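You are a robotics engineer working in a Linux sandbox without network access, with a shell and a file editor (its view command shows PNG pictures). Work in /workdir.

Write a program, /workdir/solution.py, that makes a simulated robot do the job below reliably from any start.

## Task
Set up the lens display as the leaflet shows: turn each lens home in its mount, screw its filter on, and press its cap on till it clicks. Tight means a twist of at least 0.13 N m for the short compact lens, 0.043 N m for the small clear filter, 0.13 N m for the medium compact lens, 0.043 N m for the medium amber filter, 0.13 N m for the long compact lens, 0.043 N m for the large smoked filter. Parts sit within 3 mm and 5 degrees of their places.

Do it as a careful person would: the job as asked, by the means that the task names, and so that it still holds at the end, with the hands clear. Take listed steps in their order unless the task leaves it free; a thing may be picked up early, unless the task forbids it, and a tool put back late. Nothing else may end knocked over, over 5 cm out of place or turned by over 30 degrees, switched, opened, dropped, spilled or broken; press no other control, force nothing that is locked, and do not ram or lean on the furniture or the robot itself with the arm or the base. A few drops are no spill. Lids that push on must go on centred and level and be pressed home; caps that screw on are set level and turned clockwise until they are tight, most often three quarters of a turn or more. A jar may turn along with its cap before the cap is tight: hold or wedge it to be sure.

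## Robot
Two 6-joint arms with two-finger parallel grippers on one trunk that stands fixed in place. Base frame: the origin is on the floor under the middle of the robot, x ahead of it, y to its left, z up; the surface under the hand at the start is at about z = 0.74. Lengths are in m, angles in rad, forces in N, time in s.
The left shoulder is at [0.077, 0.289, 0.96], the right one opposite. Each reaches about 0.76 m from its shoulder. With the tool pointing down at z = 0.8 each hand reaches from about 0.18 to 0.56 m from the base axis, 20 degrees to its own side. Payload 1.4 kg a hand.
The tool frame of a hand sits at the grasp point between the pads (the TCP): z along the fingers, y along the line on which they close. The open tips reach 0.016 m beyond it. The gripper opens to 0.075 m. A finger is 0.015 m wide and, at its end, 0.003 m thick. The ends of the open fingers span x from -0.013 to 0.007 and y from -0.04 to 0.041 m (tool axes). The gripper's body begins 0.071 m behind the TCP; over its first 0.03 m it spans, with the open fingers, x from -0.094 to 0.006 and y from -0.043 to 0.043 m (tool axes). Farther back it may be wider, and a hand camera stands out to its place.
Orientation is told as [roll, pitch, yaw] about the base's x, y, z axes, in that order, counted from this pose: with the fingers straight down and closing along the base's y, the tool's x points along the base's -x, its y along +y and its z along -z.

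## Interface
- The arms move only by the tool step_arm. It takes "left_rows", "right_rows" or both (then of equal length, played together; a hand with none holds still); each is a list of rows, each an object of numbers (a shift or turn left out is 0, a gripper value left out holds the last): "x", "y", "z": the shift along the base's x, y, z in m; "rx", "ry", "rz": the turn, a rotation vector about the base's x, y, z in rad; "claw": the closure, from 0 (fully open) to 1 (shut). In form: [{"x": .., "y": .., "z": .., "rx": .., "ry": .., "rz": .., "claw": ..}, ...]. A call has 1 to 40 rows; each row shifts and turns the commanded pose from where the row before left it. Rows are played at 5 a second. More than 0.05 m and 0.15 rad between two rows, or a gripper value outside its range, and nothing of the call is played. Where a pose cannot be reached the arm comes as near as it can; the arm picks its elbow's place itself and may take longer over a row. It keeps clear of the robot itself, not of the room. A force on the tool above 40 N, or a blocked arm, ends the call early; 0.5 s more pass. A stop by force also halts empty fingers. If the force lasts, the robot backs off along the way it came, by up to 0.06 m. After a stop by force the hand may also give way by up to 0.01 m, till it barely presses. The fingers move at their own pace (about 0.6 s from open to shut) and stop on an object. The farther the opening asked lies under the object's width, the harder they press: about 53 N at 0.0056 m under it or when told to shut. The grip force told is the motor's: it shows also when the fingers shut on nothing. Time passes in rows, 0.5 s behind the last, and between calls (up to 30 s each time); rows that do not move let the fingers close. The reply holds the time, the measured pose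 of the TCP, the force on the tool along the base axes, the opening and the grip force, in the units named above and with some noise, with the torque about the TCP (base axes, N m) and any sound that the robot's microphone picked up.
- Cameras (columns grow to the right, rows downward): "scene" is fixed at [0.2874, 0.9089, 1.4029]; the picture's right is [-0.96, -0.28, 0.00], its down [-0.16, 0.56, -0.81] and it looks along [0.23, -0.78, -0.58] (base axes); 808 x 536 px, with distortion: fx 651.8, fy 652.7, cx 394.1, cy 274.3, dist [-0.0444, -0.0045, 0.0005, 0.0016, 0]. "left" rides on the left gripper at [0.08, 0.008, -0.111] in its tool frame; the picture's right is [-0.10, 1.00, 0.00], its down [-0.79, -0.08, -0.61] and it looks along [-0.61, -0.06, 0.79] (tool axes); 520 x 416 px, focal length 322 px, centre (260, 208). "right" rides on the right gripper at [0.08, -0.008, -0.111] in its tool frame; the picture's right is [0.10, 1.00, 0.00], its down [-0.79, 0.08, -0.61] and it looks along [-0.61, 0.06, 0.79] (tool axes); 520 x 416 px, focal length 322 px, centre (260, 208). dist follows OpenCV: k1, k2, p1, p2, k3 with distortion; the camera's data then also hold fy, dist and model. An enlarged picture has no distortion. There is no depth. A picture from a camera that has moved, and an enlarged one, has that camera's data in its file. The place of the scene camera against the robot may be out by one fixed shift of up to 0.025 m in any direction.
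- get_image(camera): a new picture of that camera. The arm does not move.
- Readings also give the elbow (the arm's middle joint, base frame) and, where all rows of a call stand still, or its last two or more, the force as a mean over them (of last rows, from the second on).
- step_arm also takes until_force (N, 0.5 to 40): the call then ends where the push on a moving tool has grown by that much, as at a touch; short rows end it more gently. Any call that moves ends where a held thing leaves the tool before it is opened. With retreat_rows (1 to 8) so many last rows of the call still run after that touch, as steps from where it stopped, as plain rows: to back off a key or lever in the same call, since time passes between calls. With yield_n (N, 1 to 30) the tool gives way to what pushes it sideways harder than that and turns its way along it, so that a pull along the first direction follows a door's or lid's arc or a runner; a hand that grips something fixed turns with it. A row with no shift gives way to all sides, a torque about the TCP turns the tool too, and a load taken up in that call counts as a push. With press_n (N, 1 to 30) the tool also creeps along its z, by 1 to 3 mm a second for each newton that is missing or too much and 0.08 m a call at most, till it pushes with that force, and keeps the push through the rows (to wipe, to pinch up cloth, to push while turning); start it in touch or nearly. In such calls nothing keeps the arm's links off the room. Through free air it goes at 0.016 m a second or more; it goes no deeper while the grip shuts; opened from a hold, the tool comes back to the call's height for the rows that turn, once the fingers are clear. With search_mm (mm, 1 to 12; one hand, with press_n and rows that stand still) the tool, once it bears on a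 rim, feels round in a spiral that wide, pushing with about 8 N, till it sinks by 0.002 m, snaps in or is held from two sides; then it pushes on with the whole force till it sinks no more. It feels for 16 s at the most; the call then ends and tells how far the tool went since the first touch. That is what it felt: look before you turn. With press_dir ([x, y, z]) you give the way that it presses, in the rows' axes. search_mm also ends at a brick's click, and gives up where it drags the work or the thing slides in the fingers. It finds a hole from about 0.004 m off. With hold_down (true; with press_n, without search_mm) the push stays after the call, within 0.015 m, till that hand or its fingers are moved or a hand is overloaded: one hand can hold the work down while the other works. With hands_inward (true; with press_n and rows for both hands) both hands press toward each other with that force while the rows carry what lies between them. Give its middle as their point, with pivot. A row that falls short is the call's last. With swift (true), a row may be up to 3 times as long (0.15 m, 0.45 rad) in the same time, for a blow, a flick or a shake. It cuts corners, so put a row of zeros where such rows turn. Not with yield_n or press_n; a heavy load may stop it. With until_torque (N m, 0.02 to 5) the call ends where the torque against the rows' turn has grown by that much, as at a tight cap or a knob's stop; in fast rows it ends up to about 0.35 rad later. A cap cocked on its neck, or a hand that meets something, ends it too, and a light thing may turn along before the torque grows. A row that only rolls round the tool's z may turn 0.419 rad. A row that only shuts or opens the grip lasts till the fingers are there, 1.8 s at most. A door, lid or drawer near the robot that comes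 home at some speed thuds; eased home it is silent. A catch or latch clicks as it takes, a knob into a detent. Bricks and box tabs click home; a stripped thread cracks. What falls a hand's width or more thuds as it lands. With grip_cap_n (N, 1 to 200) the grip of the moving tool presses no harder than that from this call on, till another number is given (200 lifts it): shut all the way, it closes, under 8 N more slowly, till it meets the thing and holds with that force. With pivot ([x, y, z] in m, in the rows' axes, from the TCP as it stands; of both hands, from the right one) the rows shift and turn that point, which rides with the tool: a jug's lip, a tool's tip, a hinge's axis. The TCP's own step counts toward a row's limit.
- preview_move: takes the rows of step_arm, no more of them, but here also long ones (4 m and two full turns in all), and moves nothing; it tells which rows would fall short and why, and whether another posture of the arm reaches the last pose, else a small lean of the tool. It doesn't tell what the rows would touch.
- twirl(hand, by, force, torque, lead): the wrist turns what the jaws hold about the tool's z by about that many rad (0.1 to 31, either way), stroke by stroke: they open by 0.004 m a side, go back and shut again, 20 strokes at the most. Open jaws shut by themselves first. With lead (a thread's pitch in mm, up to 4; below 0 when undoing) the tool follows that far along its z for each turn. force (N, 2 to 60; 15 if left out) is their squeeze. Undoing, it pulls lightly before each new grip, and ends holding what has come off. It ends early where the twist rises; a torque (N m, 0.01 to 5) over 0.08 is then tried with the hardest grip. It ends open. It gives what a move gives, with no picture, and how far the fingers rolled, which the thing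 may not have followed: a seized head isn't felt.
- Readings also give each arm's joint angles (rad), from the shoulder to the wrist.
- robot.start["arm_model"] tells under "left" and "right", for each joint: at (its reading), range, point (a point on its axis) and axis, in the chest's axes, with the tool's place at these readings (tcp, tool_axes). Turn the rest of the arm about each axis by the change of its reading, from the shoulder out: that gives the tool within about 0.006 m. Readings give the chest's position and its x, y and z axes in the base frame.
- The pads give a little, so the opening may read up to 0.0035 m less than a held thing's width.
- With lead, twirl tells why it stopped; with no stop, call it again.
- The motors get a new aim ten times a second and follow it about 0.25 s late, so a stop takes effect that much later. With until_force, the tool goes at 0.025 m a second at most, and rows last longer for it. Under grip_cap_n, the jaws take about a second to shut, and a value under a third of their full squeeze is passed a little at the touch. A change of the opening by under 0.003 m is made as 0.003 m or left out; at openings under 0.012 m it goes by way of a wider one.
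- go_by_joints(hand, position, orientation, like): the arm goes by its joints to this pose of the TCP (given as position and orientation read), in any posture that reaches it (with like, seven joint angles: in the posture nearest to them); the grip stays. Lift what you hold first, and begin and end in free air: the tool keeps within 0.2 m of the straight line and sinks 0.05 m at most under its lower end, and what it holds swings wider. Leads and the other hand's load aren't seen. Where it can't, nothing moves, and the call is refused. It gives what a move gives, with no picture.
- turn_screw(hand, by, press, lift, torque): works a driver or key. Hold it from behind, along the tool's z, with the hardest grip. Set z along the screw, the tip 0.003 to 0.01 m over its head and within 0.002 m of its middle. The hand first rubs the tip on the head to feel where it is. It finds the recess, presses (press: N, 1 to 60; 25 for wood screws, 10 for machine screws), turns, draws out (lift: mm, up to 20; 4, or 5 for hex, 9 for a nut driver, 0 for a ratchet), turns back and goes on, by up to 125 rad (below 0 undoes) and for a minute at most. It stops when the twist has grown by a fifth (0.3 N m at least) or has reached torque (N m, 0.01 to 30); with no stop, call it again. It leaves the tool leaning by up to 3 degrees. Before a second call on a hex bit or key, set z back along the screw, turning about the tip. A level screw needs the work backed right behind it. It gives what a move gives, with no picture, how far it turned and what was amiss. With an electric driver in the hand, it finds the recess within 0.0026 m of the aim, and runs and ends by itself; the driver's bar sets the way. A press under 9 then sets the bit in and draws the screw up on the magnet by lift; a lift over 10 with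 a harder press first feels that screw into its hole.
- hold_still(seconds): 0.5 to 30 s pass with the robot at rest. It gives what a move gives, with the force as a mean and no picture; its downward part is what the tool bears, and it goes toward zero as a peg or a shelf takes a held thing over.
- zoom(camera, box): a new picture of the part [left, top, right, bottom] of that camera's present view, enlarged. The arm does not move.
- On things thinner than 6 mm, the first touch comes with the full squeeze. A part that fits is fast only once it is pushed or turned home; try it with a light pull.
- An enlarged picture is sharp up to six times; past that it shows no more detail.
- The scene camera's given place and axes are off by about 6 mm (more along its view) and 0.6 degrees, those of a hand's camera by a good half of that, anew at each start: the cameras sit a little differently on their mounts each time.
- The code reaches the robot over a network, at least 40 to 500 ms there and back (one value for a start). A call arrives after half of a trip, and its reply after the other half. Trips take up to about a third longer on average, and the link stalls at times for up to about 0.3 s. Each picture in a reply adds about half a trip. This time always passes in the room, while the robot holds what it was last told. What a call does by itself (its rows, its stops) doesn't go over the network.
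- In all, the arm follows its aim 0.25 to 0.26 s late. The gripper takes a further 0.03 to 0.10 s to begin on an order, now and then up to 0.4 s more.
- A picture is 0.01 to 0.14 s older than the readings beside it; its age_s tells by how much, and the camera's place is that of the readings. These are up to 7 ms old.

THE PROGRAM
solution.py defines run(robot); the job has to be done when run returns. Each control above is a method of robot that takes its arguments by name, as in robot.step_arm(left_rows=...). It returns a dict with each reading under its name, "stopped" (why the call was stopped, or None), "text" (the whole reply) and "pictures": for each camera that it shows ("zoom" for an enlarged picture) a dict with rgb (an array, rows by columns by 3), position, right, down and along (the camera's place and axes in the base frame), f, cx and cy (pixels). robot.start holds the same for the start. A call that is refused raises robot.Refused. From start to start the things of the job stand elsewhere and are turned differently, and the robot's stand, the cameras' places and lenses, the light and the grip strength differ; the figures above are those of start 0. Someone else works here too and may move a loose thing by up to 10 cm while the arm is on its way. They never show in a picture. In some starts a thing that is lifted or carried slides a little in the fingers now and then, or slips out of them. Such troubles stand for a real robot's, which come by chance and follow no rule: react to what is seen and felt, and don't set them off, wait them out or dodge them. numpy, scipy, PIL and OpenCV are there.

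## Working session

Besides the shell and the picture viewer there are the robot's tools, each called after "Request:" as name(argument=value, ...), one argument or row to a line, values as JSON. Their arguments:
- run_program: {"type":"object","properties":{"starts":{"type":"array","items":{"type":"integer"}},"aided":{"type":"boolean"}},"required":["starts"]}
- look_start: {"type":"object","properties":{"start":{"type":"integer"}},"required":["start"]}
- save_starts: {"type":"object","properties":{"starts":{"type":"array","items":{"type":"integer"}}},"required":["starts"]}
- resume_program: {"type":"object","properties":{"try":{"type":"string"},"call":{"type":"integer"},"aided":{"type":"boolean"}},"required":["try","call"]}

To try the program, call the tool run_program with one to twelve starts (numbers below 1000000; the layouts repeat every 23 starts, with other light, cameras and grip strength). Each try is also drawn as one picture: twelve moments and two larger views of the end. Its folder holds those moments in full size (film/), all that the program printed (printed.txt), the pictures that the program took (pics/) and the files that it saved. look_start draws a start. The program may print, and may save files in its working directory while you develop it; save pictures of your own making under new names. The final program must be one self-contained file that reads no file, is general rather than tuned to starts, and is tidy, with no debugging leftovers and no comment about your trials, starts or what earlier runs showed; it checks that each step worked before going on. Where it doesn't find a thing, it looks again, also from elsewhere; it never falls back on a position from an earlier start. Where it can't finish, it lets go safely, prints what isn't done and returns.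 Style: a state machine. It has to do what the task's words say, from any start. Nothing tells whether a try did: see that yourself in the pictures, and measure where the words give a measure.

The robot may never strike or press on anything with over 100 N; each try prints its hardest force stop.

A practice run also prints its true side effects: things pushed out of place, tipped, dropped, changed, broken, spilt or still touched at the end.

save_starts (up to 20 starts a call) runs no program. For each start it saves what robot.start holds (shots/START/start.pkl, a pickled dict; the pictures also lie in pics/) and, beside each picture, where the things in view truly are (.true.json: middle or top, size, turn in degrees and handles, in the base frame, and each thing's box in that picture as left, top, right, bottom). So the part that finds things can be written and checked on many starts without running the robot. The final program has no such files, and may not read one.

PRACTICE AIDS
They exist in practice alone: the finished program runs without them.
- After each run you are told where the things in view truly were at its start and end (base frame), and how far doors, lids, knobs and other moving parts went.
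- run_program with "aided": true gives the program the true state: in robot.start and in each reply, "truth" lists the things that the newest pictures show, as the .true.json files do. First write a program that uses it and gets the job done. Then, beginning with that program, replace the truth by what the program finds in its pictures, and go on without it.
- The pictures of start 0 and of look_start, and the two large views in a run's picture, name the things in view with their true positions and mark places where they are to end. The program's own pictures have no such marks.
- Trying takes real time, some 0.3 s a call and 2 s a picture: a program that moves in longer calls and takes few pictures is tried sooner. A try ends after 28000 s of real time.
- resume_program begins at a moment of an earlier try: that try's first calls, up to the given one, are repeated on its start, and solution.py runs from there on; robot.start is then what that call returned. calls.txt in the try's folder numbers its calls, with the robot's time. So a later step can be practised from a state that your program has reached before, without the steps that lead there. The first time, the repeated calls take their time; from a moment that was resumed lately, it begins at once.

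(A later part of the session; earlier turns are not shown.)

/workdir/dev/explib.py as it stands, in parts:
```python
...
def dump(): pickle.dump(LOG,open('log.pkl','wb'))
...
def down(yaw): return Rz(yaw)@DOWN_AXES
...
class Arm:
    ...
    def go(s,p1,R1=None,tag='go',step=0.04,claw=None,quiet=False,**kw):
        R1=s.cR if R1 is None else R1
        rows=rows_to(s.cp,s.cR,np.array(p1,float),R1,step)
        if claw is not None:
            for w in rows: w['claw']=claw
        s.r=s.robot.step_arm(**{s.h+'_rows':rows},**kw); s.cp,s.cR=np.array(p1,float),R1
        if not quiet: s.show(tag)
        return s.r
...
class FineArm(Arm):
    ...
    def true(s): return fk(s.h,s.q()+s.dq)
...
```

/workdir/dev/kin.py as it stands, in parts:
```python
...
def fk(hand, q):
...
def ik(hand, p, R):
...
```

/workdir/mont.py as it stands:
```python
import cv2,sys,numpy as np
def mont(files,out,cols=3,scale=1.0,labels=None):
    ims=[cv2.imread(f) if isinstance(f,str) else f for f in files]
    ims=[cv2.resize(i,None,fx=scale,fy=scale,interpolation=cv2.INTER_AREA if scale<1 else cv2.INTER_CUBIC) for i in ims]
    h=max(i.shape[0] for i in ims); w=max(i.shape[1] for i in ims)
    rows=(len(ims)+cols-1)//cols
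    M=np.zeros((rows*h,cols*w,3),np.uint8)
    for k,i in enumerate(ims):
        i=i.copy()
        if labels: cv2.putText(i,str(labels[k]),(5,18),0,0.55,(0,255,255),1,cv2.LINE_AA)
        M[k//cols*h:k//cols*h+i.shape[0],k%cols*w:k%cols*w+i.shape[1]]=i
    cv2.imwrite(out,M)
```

```bash
cd /workdir; cat dev/vis0.py; cat dev/dbg.py; cat dev/explib.py
```

```text
TABLE = 0.74
RING = np.linspace(0, 2 * math.pi, 72, endpoint=False)
SPOKES = np.stack([np.cos(RING), np.sin(RING), 0 * RING], 1)


def unit(v):
    v = np.asarray(v, float)
    return v / np.maximum(np.linalg.norm(v, axis=-1, keepdims=True), 1e-12)


def nearest_rotation(M):
    u, _, v = np.linalg.svd(M)
    return u @ v


def frame_along(axis):
    """Axes whose z is the given direction, reached by the shortest turn from upright."""
    w = np.cross(UP, axis)
    s = np.linalg.norm(w)
    return rot((w / s if s > 1e-9 else np.array([1.0, 0, 0])) * math.atan2(s, axis[2]))


def angle_between(a, b):
    return math.atan2(np.linalg.norm(np.cross(a, b)), np.dot(a, b))


class Pose:
    """A place and a set of axes."""

    def __init__(self, p, R=None):
        self.p = np.array(p, float)
        self.R = np.eye(3) if R is None else np.array(R, float)

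    def __matmul__(self, other):
        if isinstance(other, Pose):
            return Pose(self.p + self.R @ other.p, self.R @ other.R)
        return self.p + np.asarray(other, float) @ self.R.T

    def inverse(self):
        return Pose(-self.R.T @ self.p, self.R.T)

    def shifted(self, d):
        return Pose(self.p + d, self.R)

    def turned(self, w, about=None):
        T = rot(w)
        about = self.p if about is None else about
        return Pose(about + T @ (self.p - about), T @ self.R)

    @property
    def axis(self):
        return self.R[:, 2]


class View:
    """A picture with its camera. `blind` marks the pixels that the hand's own fingers cover."""

    def __init__(self, picture, camera, white, blind=None):
        self.rgb = picture["rgb"]
        self.camera = camera
        self.f, self.centre = float(picture["f"]), np.array([picture["cx"], picture["cy"]], float)
        self.size = np.array(self.rgb.shape[1::-1])
        self.blind = blind
        image = cv2.GaussianBlur(self.rgb.astype(np.float32), (0, 0), 0.7) / np.asarray(white, np.float32)
        r, g, b = cv2.split(image)
        self.maps = {"light": (r + g + b) / 3,
                     "yellow": np.minimum(r, g) - b - 0.5 * np.abs(r - g),
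                     "green": 1.5 * (g - np.maximum(r, b)),
                     "blue": b - 0.5 * (r + g),
                     "amber": np.minimum(r - g, g - b) * 2}

    def project(self, points):
        d = (np.asarray(points, float) - self.camera.p) @ self.camera.R
        return self.centre + self.f * d[..., :2] / np.maximum(d[..., 2:], 1e-3)

    def rays(self, uv):
        d = (np.asarray(uv, float) - self.centre) / self.f
        return unit(np.concatenate([d, np.ones_like(d[..., :1])], -1) @ self.camera.R.T)

    def at_height(self, uv, z):
        d = self.rays(uv)
        return self.camera.p + d * ((np.asarray(z) - self.camera.p[2]) / np.minimum(d[..., 2], -1e-3))[..., None]

    def sample(self, image, uv):
        flat = (uv - 0.5).astype(np.float32).reshape(-1, 2)
        pad = -len(flat) % 512
        grid = np.concatenate([flat, np.zeros((pad, 2), np.float32)]).reshape(-1, 512, 2)
        if not len(grid):
            return np.zeros(uv.shape[:-1], np.float32)
        out = cv2.remap(image, grid, None, cv2.INTER_LINEAR, borderMode=cv2.BORDER_REPLICATE)
        return out.reshape(-1)[:len(flat)].reshape(uv.shape[:-1])

    def shows(self, uv):
        inside = ((uv > 2) & (uv < self.size - 2)).all(-1)
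        return inside if self.blind is None else inside & (self.sample(self.blind, uv) < 0.5)

    def tint(self, colour):
        """How strongly each pixel has the colour, from 0 to 1."""
        key = "tint " + colour
        if key not in self.maps:
            self.maps[key] = np.clip((self.maps[colour] / (self.maps["light"] + 0.08) - 0.15) / 0.3, 0, 1)
        return self.maps[key]


def white_of(rgb):
    """The colour of the bare table top, which fills the brighter half of a picture."""
    pixels = rgb[::4, ::4].reshape(-1, 3).astype(float)
    total = pixels.sum(1)
    low, high = np.percentile(total, [60, 90])
    return np.median(pixels[(total >= low) & (total <= high)], 0)


def meets(eye, points, pose, cylinders, beyond=False):
    """Which sight lines from the eye to the points pass through a stack of (radius, low, high) cylinders."""
    o = pose.R.T @ (eye - pose.p)
    d = (points - eye) @ pose.R
    a = np.maximum(d[:, 0] ** 2 + d[:, 1] ** 2, 1e-12)
    mid = -(d[:, 0] * o[0] + d[:, 1] * o[1]) / a
    miss = o[0] ** 2 + o[1] ** 2 - mid * mid * a
    dz = np.where(np.abs(d[:, 2]) < 1e-9, 1e-9, d[:, 2])
    hit = np.zeros(len(points), bool)
    for radius, low, high in cylinders:
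        half = np.sqrt(np.maximum(radius * radius - miss, 0) / a)
        t0, t1 = (low - o[2]) / dz, (high - o[2]) / dz
        enter = np.maximum(mid - half, np.minimum(t0, t1))
        leave = np.minimum(mid + half, np.maximum(t0, t1))
        hit |= (enter < leave) & (leave > 0) & (beyond | (enter < 0.995))
    return hit


def circle(radius, z, centre=(0, 0, 0)):
    """Points of a level circle, with tangents that have the outside on their right seen from above."""
    return SPOKES * radius + [0, 0, z] + centre, np.cross(UP, SPOKES)


def outline(cylinders, eye):
    """Points and tangents of the silhouette of a stack of cylinders, with the outward direction at each."""
    parts = []
    for radius, low, high in cylinders:
        for z, up in ((low, -1.0), (high, 1.0)):
            P, T = circle(radius, z)
            keep = (((eye - P) * SPOKES).sum(1) > 0) != (up * (eye[2] - z) > 0)
            parts.append((P[keep], T[keep], SPOKES[keep] + [0, 0, up]))
        reach = math.hypot(eye[0], eye[1])
        if reach > radius * 1.05:
            zs = np.arange(low + 0.001, high, 0.002)[:, None]
            for sign in (-1, 1):
                a = math.atan2(eye[1], eye[0]) + sign * math.acos(radius / reach)
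                out = np.array([math.cos(a), math.sin(a), 0])
                parts.append((out * radius + zs * UP, np.tile(UP, (len(zs), 1)), np.tile(out, (len(zs), 1))))
    P, T, O = (np.concatenate(x) for x in zip(*parts))
    side = unit(np.cross(T, P - eye))
    side *= np.sign((side * O).sum(1))[:, None]
    free = ~meets(eye, P + side * 0.0002, Pose([0, 0, 0]), cylinders, beyond=True)
    return P[free], T[free], side[free]


class Edges:
    """Model edge points in a body's frame: `rise` points to the side where the named map is higher."""

    def __init__(self, points, tangents, rise, channel, weight=1.0, on_dark=True):
        self.points, self.tangents, self.rise = points, tangents, rise
        self.channel, self.weight, self.on_dark = channel, weight, on_dark

    def where(self, keep):
        return Edges(self.points[keep], self.tangents[keep], self.rise[keep], self.channel, self.weight, self.on_dark)


def seek_edges(view, pose, edges, reach, others):
    """Looks for each model edge point across its direction, up to `reach` metres to either side."""
    P = pose @ edges.points
    uv = view.project(P)
    keep = view.shows(uv)
    for shape, place in others:
        if shape.cylinders:
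            wider = [(r + 0.0008, low - 0.0008, high + 0.0008) for r, low, high in shape.cylinders]
            keep &= ~meets(view.camera.p, P, place, wider, beyond=not edges.on_dark)
    if not keep.any():
        return None
    edges, P, uv = edges.where(keep), P[keep], uv[keep]
    along = unit(view.project(P + 1e-4 * edges.tangents @ pose.R.T) - uv)
    normal = np.stack([-along[:, 1], along[:, 0]], 1)
    normal *= np.where(((view.project(P + 1e-4 * edges.rise @ pose.R.T) - uv) * normal).sum(1) < 0, -1, 1)[:, None]
    scale = view.f / np.linalg.norm(P - view.camera.p, axis=1).mean()
    span = max(reach * scale, 1.5)
    step = max(0.5, span / 20)
    t = np.arange(-math.ceil(span / step) - 3, math.ceil(span / step) + 4) * step
    spread = np.array([-1, 0, 1]) * min(2.0, max(0.7, scale * 0.0004))
    X = uv[:, None, None] + t[None, :, None, None] * normal[:, None, None] + spread[:, None] * along[:, None, None]
    value = view.sample(view.maps[edges.channel], X).mean(2)
    light = view.sample(view.maps["light"], X[:, :, 1])[:, 2:-2]
    slope = value[:, 4:] - value[:, :-4]
    contrast = slope / (light + 0.06)
    peak = (slope[:, 1:-1] >= slope[:, :-2]) & (slope[:, 1:-1] > slope[:, 2:])
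    strong = np.minimum(contrast[:, 1:-1], 0.5) * np.sqrt(np.clip(slope[:, 1:-1], 0, 0.25))
    score = np.where(peak & (contrast[:, 1:-1] > 0.07), strong, 0) * np.exp(-(t[3:-3] / span) ** 2)
    k, i = score.argmax(1) + 1, np.arange(len(uv))
    a, b, c = slope[i, k - 1], slope[i, k], slope[i, k + 1]
    offset = t[k + 2] + step * np.clip(0.5 * (a - c) / np.minimum(a - 2 * b + c, -1e-6), -1, 1)
    weight = (score.max(1) > 0) * np.clip(contrast[i, k] / 0.25, 0, 1) * edges.weight
    return edges.points, uv + offset[:, None] * normal, normal, weight, np.full(len(uv), scale)


class Fit:
    """A fitted pose, with the share of the visible model edges that were found and their number."""

    def __init__(self, pose, share=0.0, count=0, shares=None, information=None):
        self.pose, self.share, self.count = pose, share, count
        self.shares, self.information = shares or {}, information


def fit_pose(views, shape, pose, reaches, spread=(0.01, 0.01, 0.01, 0.2, 0.2, 0.2), others=(), prior=None):
    """Moves the shape until its edges lie on those in the views; `spread` is how far it may stray from the prior."""
    prior = pose if prior is None else prior
    stiffness = np.diag(1 / np.asarray(spread, float) ** 2)
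    for reach in reaches:
        found = []
        for view in views:
            for edges in shape.edges(pose.inverse() @ view.camera.p):
                hits = seek_edges(view, pose, edges, reach, others)
                if hits is not None:
                    found.append((view, edges.channel, hits))
        if not found:
            return Fit(pose)
        for _ in range(4):
            H, g, errors = np.zeros((6, 6)), np.zeros(6), []
            for view, channel, (points, uv, normal, weight, scale) in found:
                P = pose @ points
                d = (P - view.camera.p) @ view.camera.R
                error = ((uv - view.project(P)) * normal).sum(1)
                push = np.concatenate([normal, -(normal * d[:, :2]).sum(1, keepdims=True) / d[:, 2:]], 1)
                push = (push * view.f / d[:, 2:]) @ view.camera.R.T
                J = np.concatenate([push, np.cross(P - pose.p, push)], 1)
                width = np.maximum(0.3 * reach * scale, 0.5)
                w = weight / (1 + (error / width) ** 2) ** 2 / (0.8 ** 2 + (0.0003 * scale) ** 2)
                H += (J * w[:, None]).T @ J
                g += J.T @ (w * error)
                errors.append((channel, (weight > 0) & (np.abs(error) < np.maximum(0.0004 * scale, 0.8))))
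            back = np.concatenate([prior.p - pose.p, rotvec(prior.R @ pose.R.T)])
            move = np.linalg.solve(H + stiffness, g + stiffness @ back)
            pose = pose.turned(move[3:]).shifted(move[:3])
    good = np.concatenate([e for _, e in errors])
    shares = {c: np.concatenate([e for name, e in errors if name == c]).mean() for c, _ in errors}
    return Fit(pose, good.mean(), int(good.sum()), shares, H)
import sys,pickle,glob,json
sys.path.append('/workdir')
from mont import mont
np.set_printoptions(precision=4,suppress=True,linewidth=200)
def camof(p): return Pose(p['position'],nearest_rotation(np.stack([p['right'],p['down'],p['along']],1)))
def loadpic(f):
    d=json.load(open(f[:-4]+'.json')); d={k:(np.array(v) if isinstance(v,list) else v) for k,v in d.items()}; d['rgb']=cv2.imread(f)[...,::-1].copy(); return d
def draw(view,items,z=1.0,gamma=0.6,im=None):
    if im is None:
        im=cv2.LUT(view.rgb[...,::-1].copy(),((np.arange(256)/255)**gamma*255).astype(np.uint8)); im=cv2.resize(im,None,fx=z,fy=z,interpolation=cv2.INTER_CUBIC)
    for shape,pose in items:
        for e in shape.edges(pose.inverse()@view.camera.p):
            if not len(e.points): continue
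            uv=view.project(pose@e.points); ok=view.shows(uv)
            for u in uv[ok]: cv2.circle(im,tuple(int(x) for x in (u*z-0.5)*16),14,(0,0,255) if e.channel=='light' else (255,0,255),-1,cv2.LINE_AA,4)
    return im
import pickle, time
np.set_printoptions(precision=4,suppress=True,linewidth=200)
LOG=[]
def keep(tag,r,**kw):
    d={k:v for k,v in r.items() if k not in('text',)}
    d.update(kw); d['tag']=tag; LOG.append(d); return r
def dump(): pickle.dump(LOG,open('log.pkl','wb'))
def pose(r,h): return np.array(r[h+'_position']),axes_from_rpy(r[h+'_orientation'])
def joints(r,h): return np.delete(np.array(r[h+'_joint angles']),2)
def rows_to(p0,R0,p1,R1,step=0.04,ang=0.13,n=None):
    d=p1-p0; w=rotvec(R1@R0.T)
    n=n or max(1,int(math.ceil(max(np.linalg.norm(d)/step,np.linalg.norm(w)/ang))))
    return [dict(x=d[0]/n,y=d[1]/n,z=d[2]/n,rx=w[0]/n,ry=w[1]/n,rz=w[2]/n) for _ in range(n)]
def down(yaw): return Rz(yaw)@DOWN_AXES
CAMP={'left':np.array([0.08,0.008,-0.111]),'right':np.array([0.08,-0.008,-0.111])}
def proj(pic,P):
    d=np.asarray(P,float)-pic['position']; z=d@pic['along']
    return np.stack([pic['cx']+pic['f']*(d@pic['right'])/z,pic['cy']+pic['f']*(d@pic['down'])/z],-1)
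class Arm:
    def __init__(s,robot,h):
        s.robot=robot; s.h=h; s.r=robot.start; s.cp,s.cR=pose(s.r,h)
    def show(s,tag,r=None):
        r=r or s.r; h=s.h
        p,R=pose(r,h); q=joints(r,h); qc=ik(h,s.cp,s.cR)
        print(tag,'t',r['clock'],'p',p,'err',((p-s.cp)*1000).round(1),np.degrees(rotvec(R@s.cR.T)).round(1),'F',r[h+'_ft_force'],'T',r[h+'_wrist_torque'],'gap',r[h+'_finger_gap'],r[h+'_grasp_force'],r['stopped'],extra(r))
    def go(s,p1,R1=None,tag='go',step=0.04,claw=None,quiet=False,**kw):
        R1=s.cR if R1 is None else R1
        rows=rows_to(s.cp,s.cR,np.array(p1,float),R1,step)
        if claw is not None:
            for w in rows: w['claw']=claw
        s.r=s.robot.step_arm(**{s.h+'_rows':rows},**kw); s.cp,s.cR=np.array(p1,float),R1
        if not quiet: s.show(tag)
        return s.r
    def pic(s,tag=''):
        r=s.robot.get_image(camera=s.h); keep(tag,r,read={k:v for k,v in s.r.items() if k not in ('pictures','truth')},hand=s.h); return r['pictures'][s.h]
    def zoom(s,box,tag='',cam=None):
        r=s.robot.zoom(camera=cam or s.h,box=[float(b) for b in box]); keep(tag,r,read={k:v for k,v in s.r.items() if k not in ('pictures','truth')},hand=s.h); return r['pictures']['zoom']
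STD=('clock','left_','right_','chest','left joints allow','right joints allow')
def extra(r):
    return [l for l in r['text'].split('\n') if not l.startswith(STD)]
DEAD=np.radians([0.25,0.75,0.42,0.35,0.42,0.36])
class FineArm(Arm):
    def __init__(s,robot,h,dq=np.zeros(6),cmd=None):
        super().__init__(robot,h); s.dq=np.radians(dq); s.lash=np.zeros(6)
        if cmd is not None: s.cp,s.cR=cmd
    def q(s): return ik(s.h,*pose(s.r,s.h))
    def true(s): return fk(s.h,s.q()+s.dq)
    def qgo(s,qc,step=0.04,**kw):
        q0=s.q(); c0=ik(s.h,s.cp,s.cR)
        s.go(*fk(s.h,qc),quiet=True,step=step,**kw)
        m=s.q()-q0; s.lash=np.clip(s.lash+qc-c0-m,-DEAD,DEAD); big=np.abs(m)>0.004
        s.lash[big]=(np.sign(m)*DEAD)[big]
    def to(s,p,R,n=1,tol=0.0007,step=0.04,**kw):
        p=np.array(p,float); qt=ik(s.h,p,R)-s.dq
        for i in range(n):
            e=qt-s.q(); want=np.where(np.abs(e)>0.0015,np.sign(e)*DEAD,s.lash*0.5)
            d=np.where(np.abs(e)>0.0015,e,0)+(want-s.lash)*(1 if i==0 else 0.8)
            s.qgo(ik(s.h,s.cp,s.cR)+d,step,**kw)
            tp,tR=s.true(); err=tp-p
            print('  to',i,(err*1000).round(1),np.degrees(rotvec(tR@R.T)).round(1),np.degrees(qt-s.q()).round(2))
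            if np.linalg.norm(err[:2])<tol and abs(err[2])<2*tol: break
    def do(s,tag,name='step_arm',rows=None,**kw):
        if name=='step_arm': s.r=s.robot.step_arm(**{s.h+'_rows':rows},**kw)
        elif name=='hold_still': s.r=s.robot.hold_still(**kw)
        else: s.r=getattr(s.robot,name)(hand=s.h,**kw)
        s.say(tag)
    def say(s,tag):
        r=s.r;h=s.h;p,R=s.true()
        print(tag,'t',r['clock'],'p',p,'rot',np.degrees(rotvec(R@DOWN_AXES.T)).round(1),'F',r[h+'_ft_force'],'T',r[h+'_wrist_torque'],'gap',r[h+'_finger_gap'],r[h+'_grasp_force'],r['stopped'],extra(r))
    def truth(s,*names):
        r=s.robot.get_image(camera='scene')
        for t in r['truth']:
            if any(n in t['name'] for n in names): print('   truth',t['name'],t['centre'],t['yaw'],t['tilt'],t['foot_top_z'])
DQ0={'left':[-0.19,-0.48,0.75,-0.51,-0.68,-3.92],'right':[-0.08,0,0.57,-0.36,0.23,0.23]}
```

```bash
cd /workdir; cat dev/t1.py; cat dev/t4.py; cat dev/e9.py; cat dev/cal1.py; cat b.sh vl.py mont.py
```

```text
exec(open('kin.py').read()+open('vis0.py').read()+open('dbg.py').read())
class Lens:
    def __init__(s,colour,R,H,g=None):
        s.colour=colour; s.R=R; s.H=H
        s.g=dict(ft=0.001,b0=0.0025,b1=0.007,kr=0.0003,k1=0.018,br=0.0012,bot=0.007,ch=0.002); s.g.update(g or {})
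    @property
    def cylinders(s):
        g=s.g;R=s.R
        return [(R-g['ft'],-g['b0'],0),(R,-g['b1'],-g['b0']),(R-g['kr'],-g['k1'],-g['b1']),(R-g['br'],-s.H+g['bot'],-g['k1']),(0.017,-s.H,-s.H+0.005)]
    def edges(s,eye):
        out=[Edges(*outline(s.cylinders[:4],eye),'light',on_dark=False)]
        for z,up in ((-s.g['b0'],-1),(-s.g['b1'],1)):
            P,T=circle(s.R,z); keep=(unit(eye-P)*SPOKES).sum(1)>0.08
            out.append(Edges(P,T,np.tile(UP*up,(len(P),1)),s.colour).where(keep))
        return out
if __name__=='__main__':
    d='../runs/003_start0/pics/'; ims=[]
    W=lambda f:white_of(loadpic(f)['rgb'])
    def manual(f,wf,shape,uv,z,axis):
        p=loadpic(f); v=View(p,camof(p),W(wf)); pose=Pose(v.at_height(np.array(uv),z),frame_along(unit(axis)))
        r=fit_pose([v],shape,pose,(0.006,0.004,0.002,0.001,0.001,0.0007),spread=(.02,.02,.02,.3,.3,.3)); print(r.pose.p,r.pose.axis,r.share,r.shares)
        u=v.project(r.pose@[0,0,-shape.H/2]); im=draw(v,[(shape,r.pose)],1.0); 
        h=int(v.f*shape.R*1.7/np.linalg.norm(r.pose.p-v.camera.p)); im=draw(v,[(shape,r.pose)],320/h); u=u*320/h
        ims.append(cv2.getRectSubPix(im,(600,640),(float(u[0]),float(u[1]))))
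    S,M,L=Lens('yellow',.025,.04),Lens('green',.027,.054,dict(k1=.025)),Lens('blue',.029,.078,dict(k1=.04))
    manual(d+'007_zoom.png',d+'000_scene.png',S,(453,370),.78,UP)
    manual(d+'007_zoom.png',d+'000_scene.png',M,(292,87),.794,UP)
    manual(d+'008_zoom.png',d+'000_scene.png',L,(392,385),.769,(-0.5,0.85,0))
    mont(ims,'../v/a.png',3)
exec(open('kin.py').read()+open('vis0.py').read()+open('dbg.py').read())
ZO=np.array([0.014,0.008,0,-0.008,-0.016,-0.03]); ZI=np.array([0.0135,0,-0.015,-0.03])
g=np.r_[[0.0032,0.0043,0.0058,0.0071,0.0102,0.0163],[0.0065]*6,[-0.0075,-0.019,-0.028,-0.038],[0.0003]*4,0.016,0.0003,0.0065]
def pts(g,gap):
    P=[];T=[];O=[]
    I=lambda z,Z,v:np.interp(z,Z[::-1],v[::-1])
    for s in (-1,1):
        z=np.linspace(ZO[-1],ZO[0],40); a=np.stack([I(z,ZO,g[6:12]),s*(gap/2+I(z,ZO,g[:6])),z],1); P+=[a];T+=[unit(np.gradient(a,axis=0))];O+=[np.tile([0,s,0],(40,1))]
        z=np.linspace(ZI[-1],ZI[0],30); a=np.stack([I(z,ZI,g[12:16]),s*(gap/2+I(z,ZI,g[16:20])),z],1); P+=[a];T+=[unit(np.gradient(a,axis=0))];O+=[np.tile([0,-s,0],(30,1))]
        x=np.linspace(-0.004,0.004,8); P+=[np.stack([x,0*x+s*(gap/2+g[21]),0*x+g[20]],1)];T+=[np.tile([1,0,0],(8,1))];O+=[np.tile([0,-s,0],(8,1))]
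        x=np.linspace(0.001,0.002,6); P+=[np.stack([0*x+g[22],s*(gap/2+x),0*x+g[20]],1)];T+=[np.tile([0,1,0],(6,1))];O+=[np.tile([0,0,1],(6,1))]
    return [np.concatenate(a).astype(float) for a in (P,T,O)]
class F:
    cylinders=()
    def __init__(s,gap): s.gap=gap
    def edges(s,eye): return [Edges(*pts(g,s.gap),'light')]
G=[]
for d in sorted(glob.glob('../runs/012*')):
    L=pickle.load(open(d+'/log.pkl','rb'))
    for h in ('left','right'):
        vs=[]
        for l in L:
            if l['hand']!=h: continue
            r=l['read']; p=list(l['pictures'].values())[0]; T=Pose(r[h+'_position'],axes_from_rpy(r[h+'_orientation']))
            if 'zoom' not in l['pictures']: w=white_of(p['rgb']); m=m if vs else T.inverse()@camof(p); continue
            vs.append((View(p,m,w),r[h+'_finger_gap']))
        G.append(dict(vs=vs,x=np.zeros(6)))
        G[-1]['x'][:3]=fit_pose([vs[0][0]],F(vs[0][1]),Pose([0,0,0]),(0.005,0.004,0.002),spread=(.003,.003,.003,.003,.003,.003)).pose.p
n=len(g); g0=g.copy()
for it in range(8):
    N=n+6*len(G); H=np.zeros((N,N)); b=np.zeros(N); E=[]
    for k,c in enumerate(G):
        for v,gap in c['vs']:
            PO=lambda x:Pose(x[:3],rot(x[3:]))
            pose=PO(c['x']); hit=seek_edges(v,pose,F(gap).edges(0)[0],0.002 if it<3 else 0.001,()); keep=v.shows(v.project(pose@pts(g,gap)[0])); _,uv,nn,w,sc=hit
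            f=lambda z:((uv-v.project(PO(z[n:])@pts(z[:n],gap)[0][keep]))*nn).sum(1)
            z=np.r_[g,c['x']]; r0=f(z); J=np.stack([(f(z+np.eye(n+6)[i]*1e-5)-r0)/1e-5 for i in range(n+6)],1); w=w/(1+(r0/(3 if it<3 else 0.7))**2)**2
            idx=np.r_[np.arange(n),n+6*k+np.arange(6)]; H[np.ix_(idx,idx)]+=(J*w[:,None]).T@J; b[idx]+=J.T@(w*r0); E.append(np.mean(np.abs(r0)<0.7))
    sg=np.r_[[0.003]*6,[0.0001]*1,[0.002]*5,[0.003]*8,1e-6,0.002,0.0001,np.tile([.003,.003,.003,.005,.005,.005],len(G))]
    x=np.r_[g-g0,np.concatenate([c['x'] for c in G])]
    d=-np.linalg.solve(H+np.diag(1/sg**2),b+x/sg**2); g+=d[:n]
    for k,c in enumerate(G): c['x']+=d[n+6*k:n+6*k+6]
print(g[:6],g[6:12],g[12:16],g[16:20],g[20:],np.round(E,2),sep='\n')
for c in G: print(c['x'][:3]*1000,np.degrees(c['x'][3:]))
c=G[0]; mont([draw(v,[(F(gap),Pose(c['x'][:3],rot(c['x'][3:])))],1.6)[:450] for v,gap in c['vs'][::3]],'../v/a.png',2)
def run(robot):
    L=Arm(robot,'left'); Rr=Arm(robot,'right')
    L.go([0.27,0.56,0.87],down(0.9),quiet=True); Rr.go([0.31,-0.44,0.85],down(-0.1),quiet=True)
    for A in (L,Rr):
        for cl in (0,0.3,0.6,0.85):
            A.go(A.cp,claw=cl,quiet=True); A.r=robot.hold_still(seconds=0.5); A.pic('f'); A.zoom([130,130,390,338] if cl else [110,110,410,350],'f')
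    dump()
from kin import *
import pickle,sys
from scipy.optimize import least_squares
from scipy.ndimage import map_coordinates
np.set_printoptions(precision=4,suppress=True,linewidth=200)
def cam(p): return p['position'],np.stack([p['right'],p['down'],p['along']],1)
def ortho(R):
    u,_,v=np.linalg.svd(R); return u@v
def pr(p,c,R,P):
    d=(P-c)@R
    return np.stack([p['cx']+p['f']*d[...,0]/d[...,2],p['cy']+p['f']*d[...,1]/d[...,2]],-1)
def feats(rgb):
    im=cv2.GaussianBlur(rgb.astype(np.float32),(0,0),0.6)
    s=im.sum(2); m=s>np.percentile(s,50); w=np.median(im[m]/s[m,None],0)*3
    im=im/w; r,g,b=im[...,0],im[...,1],im[...,2]; s=im.mean(2)+10
    return dict(y=(np.minimum(r,g)-b-np.abs(r-g)*0.5)/s,g=(g-np.maximum(r,b))/s*1.5,b=(b-np.maximum(r,g))/s,L=np.sqrt(im.mean(2))/8)
def search(F,uv,n,rng,sign):
    t=np.arange(-rng,rng+0.01,0.5)
    X=uv[:,None,:]+t[None,:,None]*n[:,None,:]-0.5
    v=map_coordinates(F,[X[...,1],X[...,0]],order=1,mode='nearest')
    g=v[:,2:]-v[:,:-2]; g=g*sign if sign else np.abs(g)
    k=np.clip(g.argmax(1),1,g.shape[1]-2); i=np.arange(len(k))
    a,b,c=g[i,k-1],g[i,k],g[i,k+1]
    off=t[k+1]+0.5*np.clip(0.5*(a-c)/np.minimum(a-2*b+c,-1e-6),-1,1)
    ok=(uv[:,0]>3)&(uv[:,1]>3)&(uv[:,0]<F.shape[1]-3)&(uv[:,1]<F.shape[0]-3)&(b>0.04)
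    return off,ok
TH=np.linspace(0,2*np.pi,48,endpoint=False); CI=np.stack([np.cos(TH),np.sin(TH),0*TH],1); CT=np.stack([-np.sin(TH),np.cos(TH),0*TH],1)
def model(g):
    sp,oy,rr,ro,ri,zr,zt=g; out=[]
    for k,c in enumerate('ygb'):
        m=np.array([(k-1)*sp,oy,0])
        out.append((m+rr*CI+[0,0,zr],CT,c,-1)); out.append((m+ro*CI+[0,0,zt],CT,c,1)); out.append((m+ri*CI+[0,0,zt],CT,'L',1))
    u=np.linspace(-0.95,0.95,40)[:,None]
    for a,t in (([0,0.047,0],[-0.145,0,0]),([0,-0.047,0],[0.145,0,0]),([0.145,0,0],[0,0.047,0]),([-0.145,0,0],[0,-0.047,0])):
        out.append((np.array(a)+u*t+[0,0,zr],np.tile(np.array(t)/np.linalg.norm(t),(40,1)),'L',0))
    return out
def fit_all(L,C0,yaw,g0,free):
    W=Rz(yaw); views=[]
    for l in L:
        p=l['pictures'][l['hand']]; c,R=cam(p); R=ortho(R); F=feats(p['rgb'])
        M=model(g0); best=None
        pts=[pr(p,c,R,(M[3*k][0]*0.5+M[3*k+1][0]*0.5)@W.T+C0) for k in range(3)]
        sc=np.zeros((81,81))
        d=np.arange(-40,41)
        for k,cn in enumerate('ygb'):
            X=pts[k][:,None,None,:]+np.stack(np.meshgrid(d,d),-1)[None]
            sc+=map_coordinates(np.clip(F[cn],0,0.5),[X[...,1],X[...,0]],order=0).sum(0)
        j,i=np.unravel_index(sc.argmax(),sc.shape)
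        R=R@rot([d[j]/p['f'],-d[i]/p['f'],0])
        views.append(dict(p=p,c=c.copy(),R=R,F=F,l=l))
    g=np.array(g0)
    for it,rng in enumerate((7,5,3,3,2,2,2,2)):
        obs=[]
        for v in views:
            for rep in range(2):
                o=[]
                for mi,(P,T,fn,sg) in enumerate(model(g)):
                    P=P@W.T+C0; uv=pr(v['p'],v['c'],v['R'],P); t=pr(v['p'],v['c'],v['R'],P+1e-4*T@W.T)-uv
                    t/=np.linalg.norm(t,axis=1)[:,None]; n=np.stack([-t[:,1],t[:,0]],1)
                    off,ok=search(v['F'][fn],uv,n,rng,sg)
                    if mi>=9: ok&=((v['c']-P)@(np.cross(T,UP)@W.T)[0]*-1<-0.01)&(it>=0)
                    o.append((uv+off[:,None]*n,n,ok))
                U=np.concatenate([a[0] for a in o]); N=np.concatenate([a[1] for a in o]); OK=np.concatenate([a[2] for a in o])
                P=np.concatenate([a[0] for a in model(g)])@W.T+C0
                f=lambda x:((pr(v['p'],v['c']+x[:3]*1e-3,rot(x[3:]*0.01)@v['R'],P[OK])-U[OK])*N[OK]).sum(1)
                r=least_squares(f,np.zeros(6),loss='cauchy',f_scale=rng*0.12,diff_step=None)
                v['c']=v['c']+r.x[:3]*1e-3; v['R']=rot(r.x[3:]*0.01)@v['R']; v['res']=r.fun
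            v['obs']=(U,N,OK)
        if it>=1 and free:
            A=[];b=[]
            for v in views:
                U,N,OK=v['obs']
                def f(x):
                    gg=g.copy(); gg[free]+=x[6:]*1e-3
                    P=np.concatenate([a[0] for a in model(gg)])@W.T+C0
                    return ((pr(v['p'],v['c']+x[:3]*1e-3,rot(x[3:6]*0.01)@v['R'],P[OK])-U[OK])*N[OK]).sum(1)
                n=6+len(free); r0=f(np.zeros(n)); J=np.stack([(f(np.eye(n)[i]*1e-3)-r0)/1e-3 for i in range(n)],1)
                w=1/np.sqrt(1+(r0/0.4)**2); J*=w[:,None]; r0=r0*w
                Q,_=np.linalg.qr(J[:,:6]); A.append(J[:,6:]-Q@(Q.T@J[:,6:])); b.append(r0-Q@(Q.T@r0))
            g[free]-=np.linalg.lstsq(np.concatenate(A),np.concatenate(b),rcond=None)[0]*1e-3
        print(it,g,np.median([np.median(np.abs(v['res'])) for v in views]))
    return views,g
if __name__=='__main__':
    L=[l for l in pickle.load(open('../runs/005_start0/log.pkl','rb')) if l['tag']=='cal']
    views,g=fit_all(L,np.array([0.382,0.076,0.74]),np.radians(2),[0.0925,0.009,0.029,0.024,0.018,0.018,0.024],[0,1,2,3,4,5])
    ims=[]
    for v in views:
        c,R=cam(v['p']); 
        if 0: print(v['l']['hand'],((v['c']-c)*1000).round(1),np.degrees(rotvec(v['R']@ortho(R).T)).round(1),np.median(np.abs(v['res'])).round(2),len(v['res']))
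    for v in views[0:60:15]:
        im=cv2.resize(v['p']['rgb'][...,::-1],None,fx=2,fy=2,interpolation=cv2.INTER_CUBIC)
        for P in model(g):
            for u in pr(v['p'],v['c'],v['R'],P[0]@Rz(np.radians(2)).T+[0.382,0.076,0.74]): cv2.circle(im,tuple(((u*2-0.5)*16).astype(int)),12,(0,0,255),-1,cv2.LINE_AA,4)
        ims.append(im[:560])
    sys.path.append('..'); from mont import mont
    mont(ims,'../v/a.png',2,0.8)
    pickle.dump([dict(c=v['c'],R=v['R'],l=v['l'],res=np.median(np.abs(v['res']))) for v in views],open('cal_views.pkl','wb'))
#!/bin/bash
cd /workdir/dev; cat "$@" > ../solution.py
from mont import *
import pickle,sys,glob
run=sys.argv[1]; d=sorted(glob.glob(f'runs/{run}*'))[0]
fs=sorted(glob.glob(d+'/pics/*.png'))
sel=sys.argv[2] if len(sys.argv)>2 else 'left,right,zoom'
fs=[f for f in fs if any(k in f for k in sel.split(',')) and '000_' not in f]
if len(sys.argv)>3: fs=eval('fs['+sys.argv[3]+']')
ims=[cv2.LUT(cv2.imread(f),((np.arange(256)/255)**0.7*255).astype(np.uint8)) for f in fs]
mont(ims,'v/a.png',4,float(sys.argv[4]) if len(sys.argv)>4 else 0.75,[f.split('/')[-1][:-4] for f in fs])
import cv2,sys,numpy as np
def mont(files,out,cols=3,scale=1.0,labels=None):
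    ims=[cv2.imread(f) if isinstance(f,str) else f for f in files]
    ims=[cv2.resize(i,None,fx=scale,fy=scale,interpolation=cv2.INTER_AREA if scale<1 else cv2.INTER_CUBIC) for i in ims]
    h=max(i.shape[0] for i in ims); w=max(i.shape[1] for i in ims)
    rows=(len(ims)+cols-1)//cols
    M=np.zeros((rows*h,cols*w,3),np.uint8)
    for k,i in enumerate(ims):
        i=i.copy()
        if labels: cv2.putText(i,str(labels[k]),(5,18),0,0.55,(0,255,255),1,cv2.LINE_AA)
        M[k//cols*h:k//cols*h+i.shape[0],k%cols*w:k%cols*w+i.shape[1]]=i
    cv2.imwrite(out,M)
```

View /workdir/start0/pics/000_scene.png

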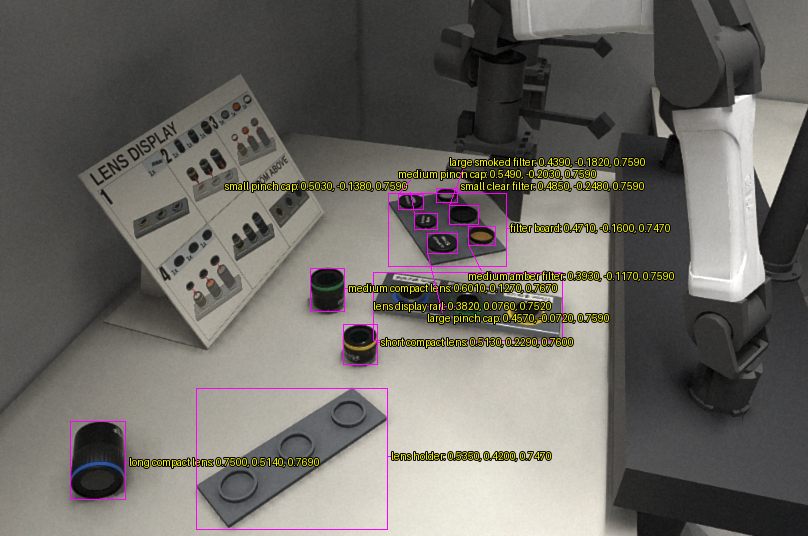

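```bash
cd /workdir; python3 -c "
import json
d=json.load(open('shots/0/pics/000_scene.true.json'))
print(type(d))
for t in (d if isinstance(d,list) else d.get('things',d)): print(t)
"; ls shots/0/pics; cat dev/cal2.py; cat dev/e7.py | head -60
```

```text
<class 'dict'>
{'name': 'lens display rail', 'centre': [0.382, 0.076, 0.752], 'size': [0.29, 0.094, 0.024], 'yaw': 2.0, 'tilt': 0, 'foot_top_z': [0.74, 0.764], 'box': [373, 272, 562, 340]}
{'name': 'short compact lens', 'centre': [0.513, 0.229, 0.76], 'size': [0.05, 0.05, 0.04], 'yaw': 151.0, 'tilt': 0, 'foot_top_z': [0.74, 0.78], 'box': [343, 324, 377, 364]}
{'name': 'small clear filter', 'centre': [0.485, -0.248, 0.759], 'size': [0.042, 0.042, 0.01], 'yaw': -85.0, 'tilt': 0, 'foot_top_z': [0.754, 0.764], 'box': [436, 188, 457, 202]}
{'name': 'small pinch cap', 'centre': [0.503, -0.138, 0.759], 'size': [0.042, 0.042, 0.009], 'yaw': -80.0, 'tilt': 0, 'foot_top_z': [0.754, 0.763], 'box': [414, 213, 437, 229]}
{'name': 'medium compact lens', 'centre': [0.601, 0.127, 0.767], 'size': [0.054, 0.054, 0.054], 'yaw': -83.0, 'tilt': 0, 'foot_top_z': [0.74, 0.794], 'box': [310, 268, 344, 311]}
{'name': 'medium amber filter', 'centre': [0.393, -0.117, 0.759], 'size': [0.049, 0.049, 0.01], 'yaw': -65.0, 'tilt': 0, 'foot_top_z': [0.754, 0.763], 'box': [468, 226, 495, 245]}
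{'name': 'medium pinch cap', 'centre': [0.549, -0.203, 0.759], 'size': [0.049, 0.049, 0.009], 'yaw': -66.0, 'tilt': 0, 'foot_top_z': [0.754, 0.763], 'box': [398, 194, 423, 209]}
{'name': 'long compact lens', 'centre': [0.75, 0.514, 0.769], 'size': [0.058, 0.058, 0.078], 'yaw': -56.0, 'tilt': 90, 'foot_top_z': [0.74, 0.798], 'box': [70, 421, 125, 499]}
{'name': 'large smoked filter', 'centre': [0.439, -0.182, 0.759], 'size': [0.055, 0.055, 0.01], 'yaw': -45.0, 'tilt': 0, 'foot_top_z': [0.754, 0.763], 'box': [449, 205, 478, 224]}
{'name': 'large pinch cap', 'centre': [0.457, -0.072, 0.759], 'size': [0.055, 0.055, 0.009], 'yaw': -52.0, 'tilt': 0, 'foot_top_z': [0.754, 0.763], 'box': [427, 233, 457, 253]}
{'name': 'filter board', 'centre': [0.471, -0.16, 0.747], 'size': [0.232, 0.148, 0.014], 'yaw': -55.0, 'tilt': 0, 'foot_top_z': [0.74, 0.754], 'box': [388, 193, 506, 266]}
{'name': 'lens holder', 'centre': [0.535, 0.42, 0.747], 'size': [0.24, 0.072, 0.015], 'yaw': -122.0, 'tilt': 0, 'foot_top_z': [0.74, 0.755], 'box': [196, 388, 387, 529]}
000_left.json
000_left.png
000_left.true.json
000_right.json
000_right.png
000_right.true.json
000_scene.json
000_scene.png
000_scene.true.json
from kin import *
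import pickle
from scipy.optimize import least_squares
np.set_printoptions(precision=2,suppress=True,linewidth=200)
V=pickle.load(open('cal_views.pkl','rb'))
def ortho(R):
    u,_,v=np.linalg.svd(R); return u@v
for h in ('left','right'):
    D=[]
    for v in V:
        l=v['l']
        if l['hand']!=h: continue
        r=l['read']; p=l['pictures'][h]; tp=np.array(r[h+'_position']); tR=axes_from_rpy(r[h+'_orientation'])
        D.append((ik(h,tp,tR),tR.T@(p['position']-tp),tR.T@np.stack([p['right'],p['down'],p['along']],1),v['c'],v['R']))
    cp=np.mean([d[1] for d in D],0); cR=ortho(np.mean([d[2] for d in D],0)); print(h,cp*1000,cR.T.round(4).tolist())
    def lever(q):
        p,R=fk(h,q); com=p+R@[-0.044,0,-0.1]; s=SIDE[h]; e=np.array([math.cos(s*q[0]),math.sin(s*q[0]),0]); rr=(com-[0.06,-0.3*s,0])@e
        r2=0.02; r3=r2+0.264*math.sin(q[1]); r4=r3+0.252*math.sin(q[1]+q[2]-0.24)
        return np.array([0,rr-r2,rr-r3,rr-r4,(fk(h,q+np.eye(6)[4]*1e-3)[0][2]-p[2])/-1e-3,0])
    def f(x,mode):
        out=[]
        for q,_,_,c,R in D:
            qq=q+np.radians(x[:6])
            if mode>=1: qq=qq+np.radians(x[15:21])*lever(q)/0.3
            p,T=fk(h,qq); cc=p+T@(cp+x[6:9]*1e-3); RR=T@rot(np.radians(x[9:12]))@cR
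            W=Rz(np.radians(x[14])); C=np.array([0.382,0.076,0]); c2=W@(c-C)+C+[x[12]*1e-3,x[13]*1e-3,0]
            tgt=np.array([0.382,0.085,0.76]); tl=R.T@(tgt-c); 
            out+=list(((cc+RR@tl)-(c2+W@R@tl))*1000)+list(np.degrees(rotvec(RR@(W@R).T))*3)
        return np.r_[out,x[:6]*0.1,x[6:9]*0.2,x[9:12]*1.5,x[12:15]*2,x[15:]*0.1]
    for mode in (0,1):
        r=least_squares(f,np.zeros(21),args=(mode,),loss='soft_l1')
        e=r.fun[:6*len(D)].reshape(-1,6)/[1,1,1,3,3,3]
        print(' dq',r.x[:6],'cam',r.x[6:12],'rail',r.x[12:15],'flex',r.x[15:],'rms',e.std(0))
import io,contextlib
def run(robot):
    T={t['name']:t for t in robot.start['truth']}
    L=FineArm(robot,'left',DQ0['left']); Rr=FineArm(robot,'right',DQ0['right'])
    def quiet(f,*a,**k):
        with contextlib.redirect_stdout(io.StringIO()): f(*a,**k)
    def show(A,B,name,zg,RA,X,Rshow,half,off):
        c=np.array(T[name]['centre']); c[2]=zg
        quiet(A.to,c+[0,0,0.05],RA,2); quiet(A.to,c,RA,5); A.do('grip '+name,rows=[{'claw':1}],grip_cap_n=12)
        quiet(A.to,c+[0,0,0.07],RA); quiet(A.to,X,Rshow,2)
        p=B.pic(); t,R=B.true(); t0,R0=pose(B.r,B.h); a,Ra=A.true(); Q=t0+R0@R.T@(a+Ra[:,2]*off-t); u=proj(p,Q)
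        B.zoom([u[0]-half*1.25,u[1]-half,u[0]+half*1.25,u[1]+half],tag=name); LOG[-1].update(holder=A.true(),viewer=B.true())
        quiet(A.to,c+[0,0,0.07],RA); quiet(A.to,c+[0,0,0.01],RA,2); quiet(A.to,c+[0,0,0.0005],RA,3); A.do('open',rows=[{'claw':0}]); quiet(A.to,c+[0,0,0.06],RA)
    quiet(L.to,[0.38,0.14,0.92],down(-1.57),2)
    for n in ('small clear filter','medium amber filter','large smoked filter','small pinch cap','medium pinch cap','large pinch cap'):
        show(Rr,L,n,0.775,down(0.3 if n!='medium pinch cap' else 0.9),[0.38,-0.01,0.87],rot([0.85,0,0])@down(1.57),48,0.015)
    quiet(Rr.to,[0.38,-0.14,0.92],down(1.57),2)
    show(L,Rr,'short compact lens',0.785,down(-0.2),[0.38,0.02,0.88],rot([-0.85,0,0])@down(-1.57),55,0.025)
    dump()
```

```bash
cd /workdir; cat > dev/e10.py <<'EOF'
def run(robot):
    A=Arm(robot,'left'); h='left'; D=[]
    def rec(tag):
        D.append(dict(tag=tag,qc=ik(h,A.cp,A.cR),r={k:v for k,v in A.r.items() if k not in('pictures','truth')}))
    p0=np.array([0.42,0.29,0.83])
    r=robot.go_by_joints(hand=h,position=p0.tolist(),orientation=[0,0,0]); A.r=r; A.cp,A.cR=p0,down(0); rec('gbj'); print(r['text'])
    print(robot.preview_move(left_rows=[dict(x=0.01)])['text'])
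    print(robot.preview_move(left_rows=[dict(x=0.3)])['text'])
    q0=ik(h,A.cp,A.cR)
    for j in range(6):
        for k in list(range(1,9))+list(range(7,-9,-1))+list(range(-7,1)):
            q=q0.copy(); q[j]+=np.radians(0.2*k)
            A.go(*fk(h,q),quiet=True); rec('j%d'%j)
        A.r=robot.hold_still(seconds=3); rec('hold')
    rng=np.random.default_rng(0)
    for k in range(60):
        q=q0+np.radians(rng.normal(size=6)*[0.6,1,0.8,0.8,0.8,0.8])
        A.go(*fk(h,q),quiet=True); rec('rnd')
        A.r=robot.hold_still(seconds=0.5); rec('rndhold')
    pickle.dump(D,open('log.pkl','wb'))
EOF
./b.sh kin.py explib.py e10.py
```

```text
(no output)
```

Request:
run_program(
  starts=[0],
)

```text
start 0: the program ran to its end; ended at 339 s after 321 calls; force stops 0; side effects: none; picture: runs/013_start0/film.png
truly, at the start (base frame, m): lens display rail middle [0.382, 0.076, 0.752], turned 2.0 degrees; short compact lens middle [0.513, 0.229, 0.76], turned 151.0 degrees; small clear filter middle [0.485, -0.248, 0.759], turned -85.0 degrees; small pinch cap middle [0.503, -0.138, 0.759], turned -80.0 degrees; medium compact lens middle [0.601, 0.127, 0.767], turned -83.0 degrees; medium amber filter middle [0.393, -0.117, 0.759], turned -65.0 degrees; medium pinch cap middle [0.549, -0.203, 0.759], turned -66.0 degrees; long compact lens middle [0.75, 0.514, 0.769], turned -56.0 degrees; large smoked filter middle [0.439, -0.182, 0.759], turned -45.0 degrees; large pinch cap middle [0.457, -0.072, 0.759], turned -52.0 degrees; filter board middle [0.471, -0.16, 0.747], turned -55.0 degrees; lens holder middle [0.535, 0.42, 0.747], turned -122.0 degrees
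truly, at the end (base frame, m): lens display rail middle [0.382, 0.076, 0.752], turned 2.0 degrees; short compact lens middle [0.513, 0.229, 0.76], turned 151.0 degrees; small clear filter middle [0.485, -0.248, 0.759], turned -85.0 degrees; small pinch cap middle [0.503, -0.138, 0.759], turned -80.0 degrees; medium compact lens middle [0.601, 0.127, 0.767], turned -83.0 degrees; medium amber filter middle [0.393, -0.117, 0.759], turned -65.0 degrees; medium pinch cap middle [0.549, -0.203, 0.759], turned -66.0 degrees; long compact lens middle [0.75, 0.514, 0.769], turned -56.0 degrees; large smoked filter middle [0.439, -0.182, 0.759], turned -45.0 degrees; large pinch cap middle [0.457, -0.072, 0.759], turned -52.0 degrees; lens holder middle [0.535, 0.42, 0.747], turned -122.0 degrees; filter board middle [0.471, -0.16, 0.747], turned -55.0 degrees; leaflet middle [0.816, 0.066, 0.873], turned -94.0 degrees
clock: 1.2
left_position: [0.4247, 0.2915, 0.8363]
left_orientation: [-0.002, -0.021, 0.012]
left_ft_force: [0.3, 0.1, 1.6]
left_wrist_torque: [0.05, 0.01, 0.03]
left_finger_gap: 0.075
left_grasp_force: 0.0
left_joint angles: [0.019, 0.611, 0.0, 1.602, 0.906, 1.571, 0.031]
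left_elbow: [0.231, 0.2969, 1.176]
right_position: [0.3254, -0.2224, 0.9606]
right_orientation: [0.01, -0.002, 0.002]
right_ft_force: [-0.2, 0.8, 0.7]
right_wrist_torque: [0.01, 0.02, -0.02]
right_finger_gap: 0.075
right_grasp_force: 0.1
right_joint angles: [0.241, 0.176, 0.0, 1.709, 1.251, 1.562, 0.239]
right_elbow: [0.1252, -0.284, 1.2199]
chest position: [0.0, -0.0001, 0.9598]
chest axes: [[1.0, 0.0001, 0.0], [-0.0001, 1.0, 0.0], [0.0, 0.0, 1.0]]
every row is in reach
left hand would fall short: row 1 (row 1: the arm can't take that pose from this posture; short by 0.181 m and 0.0 rad; no clear posture reaches the last pose from here)
```

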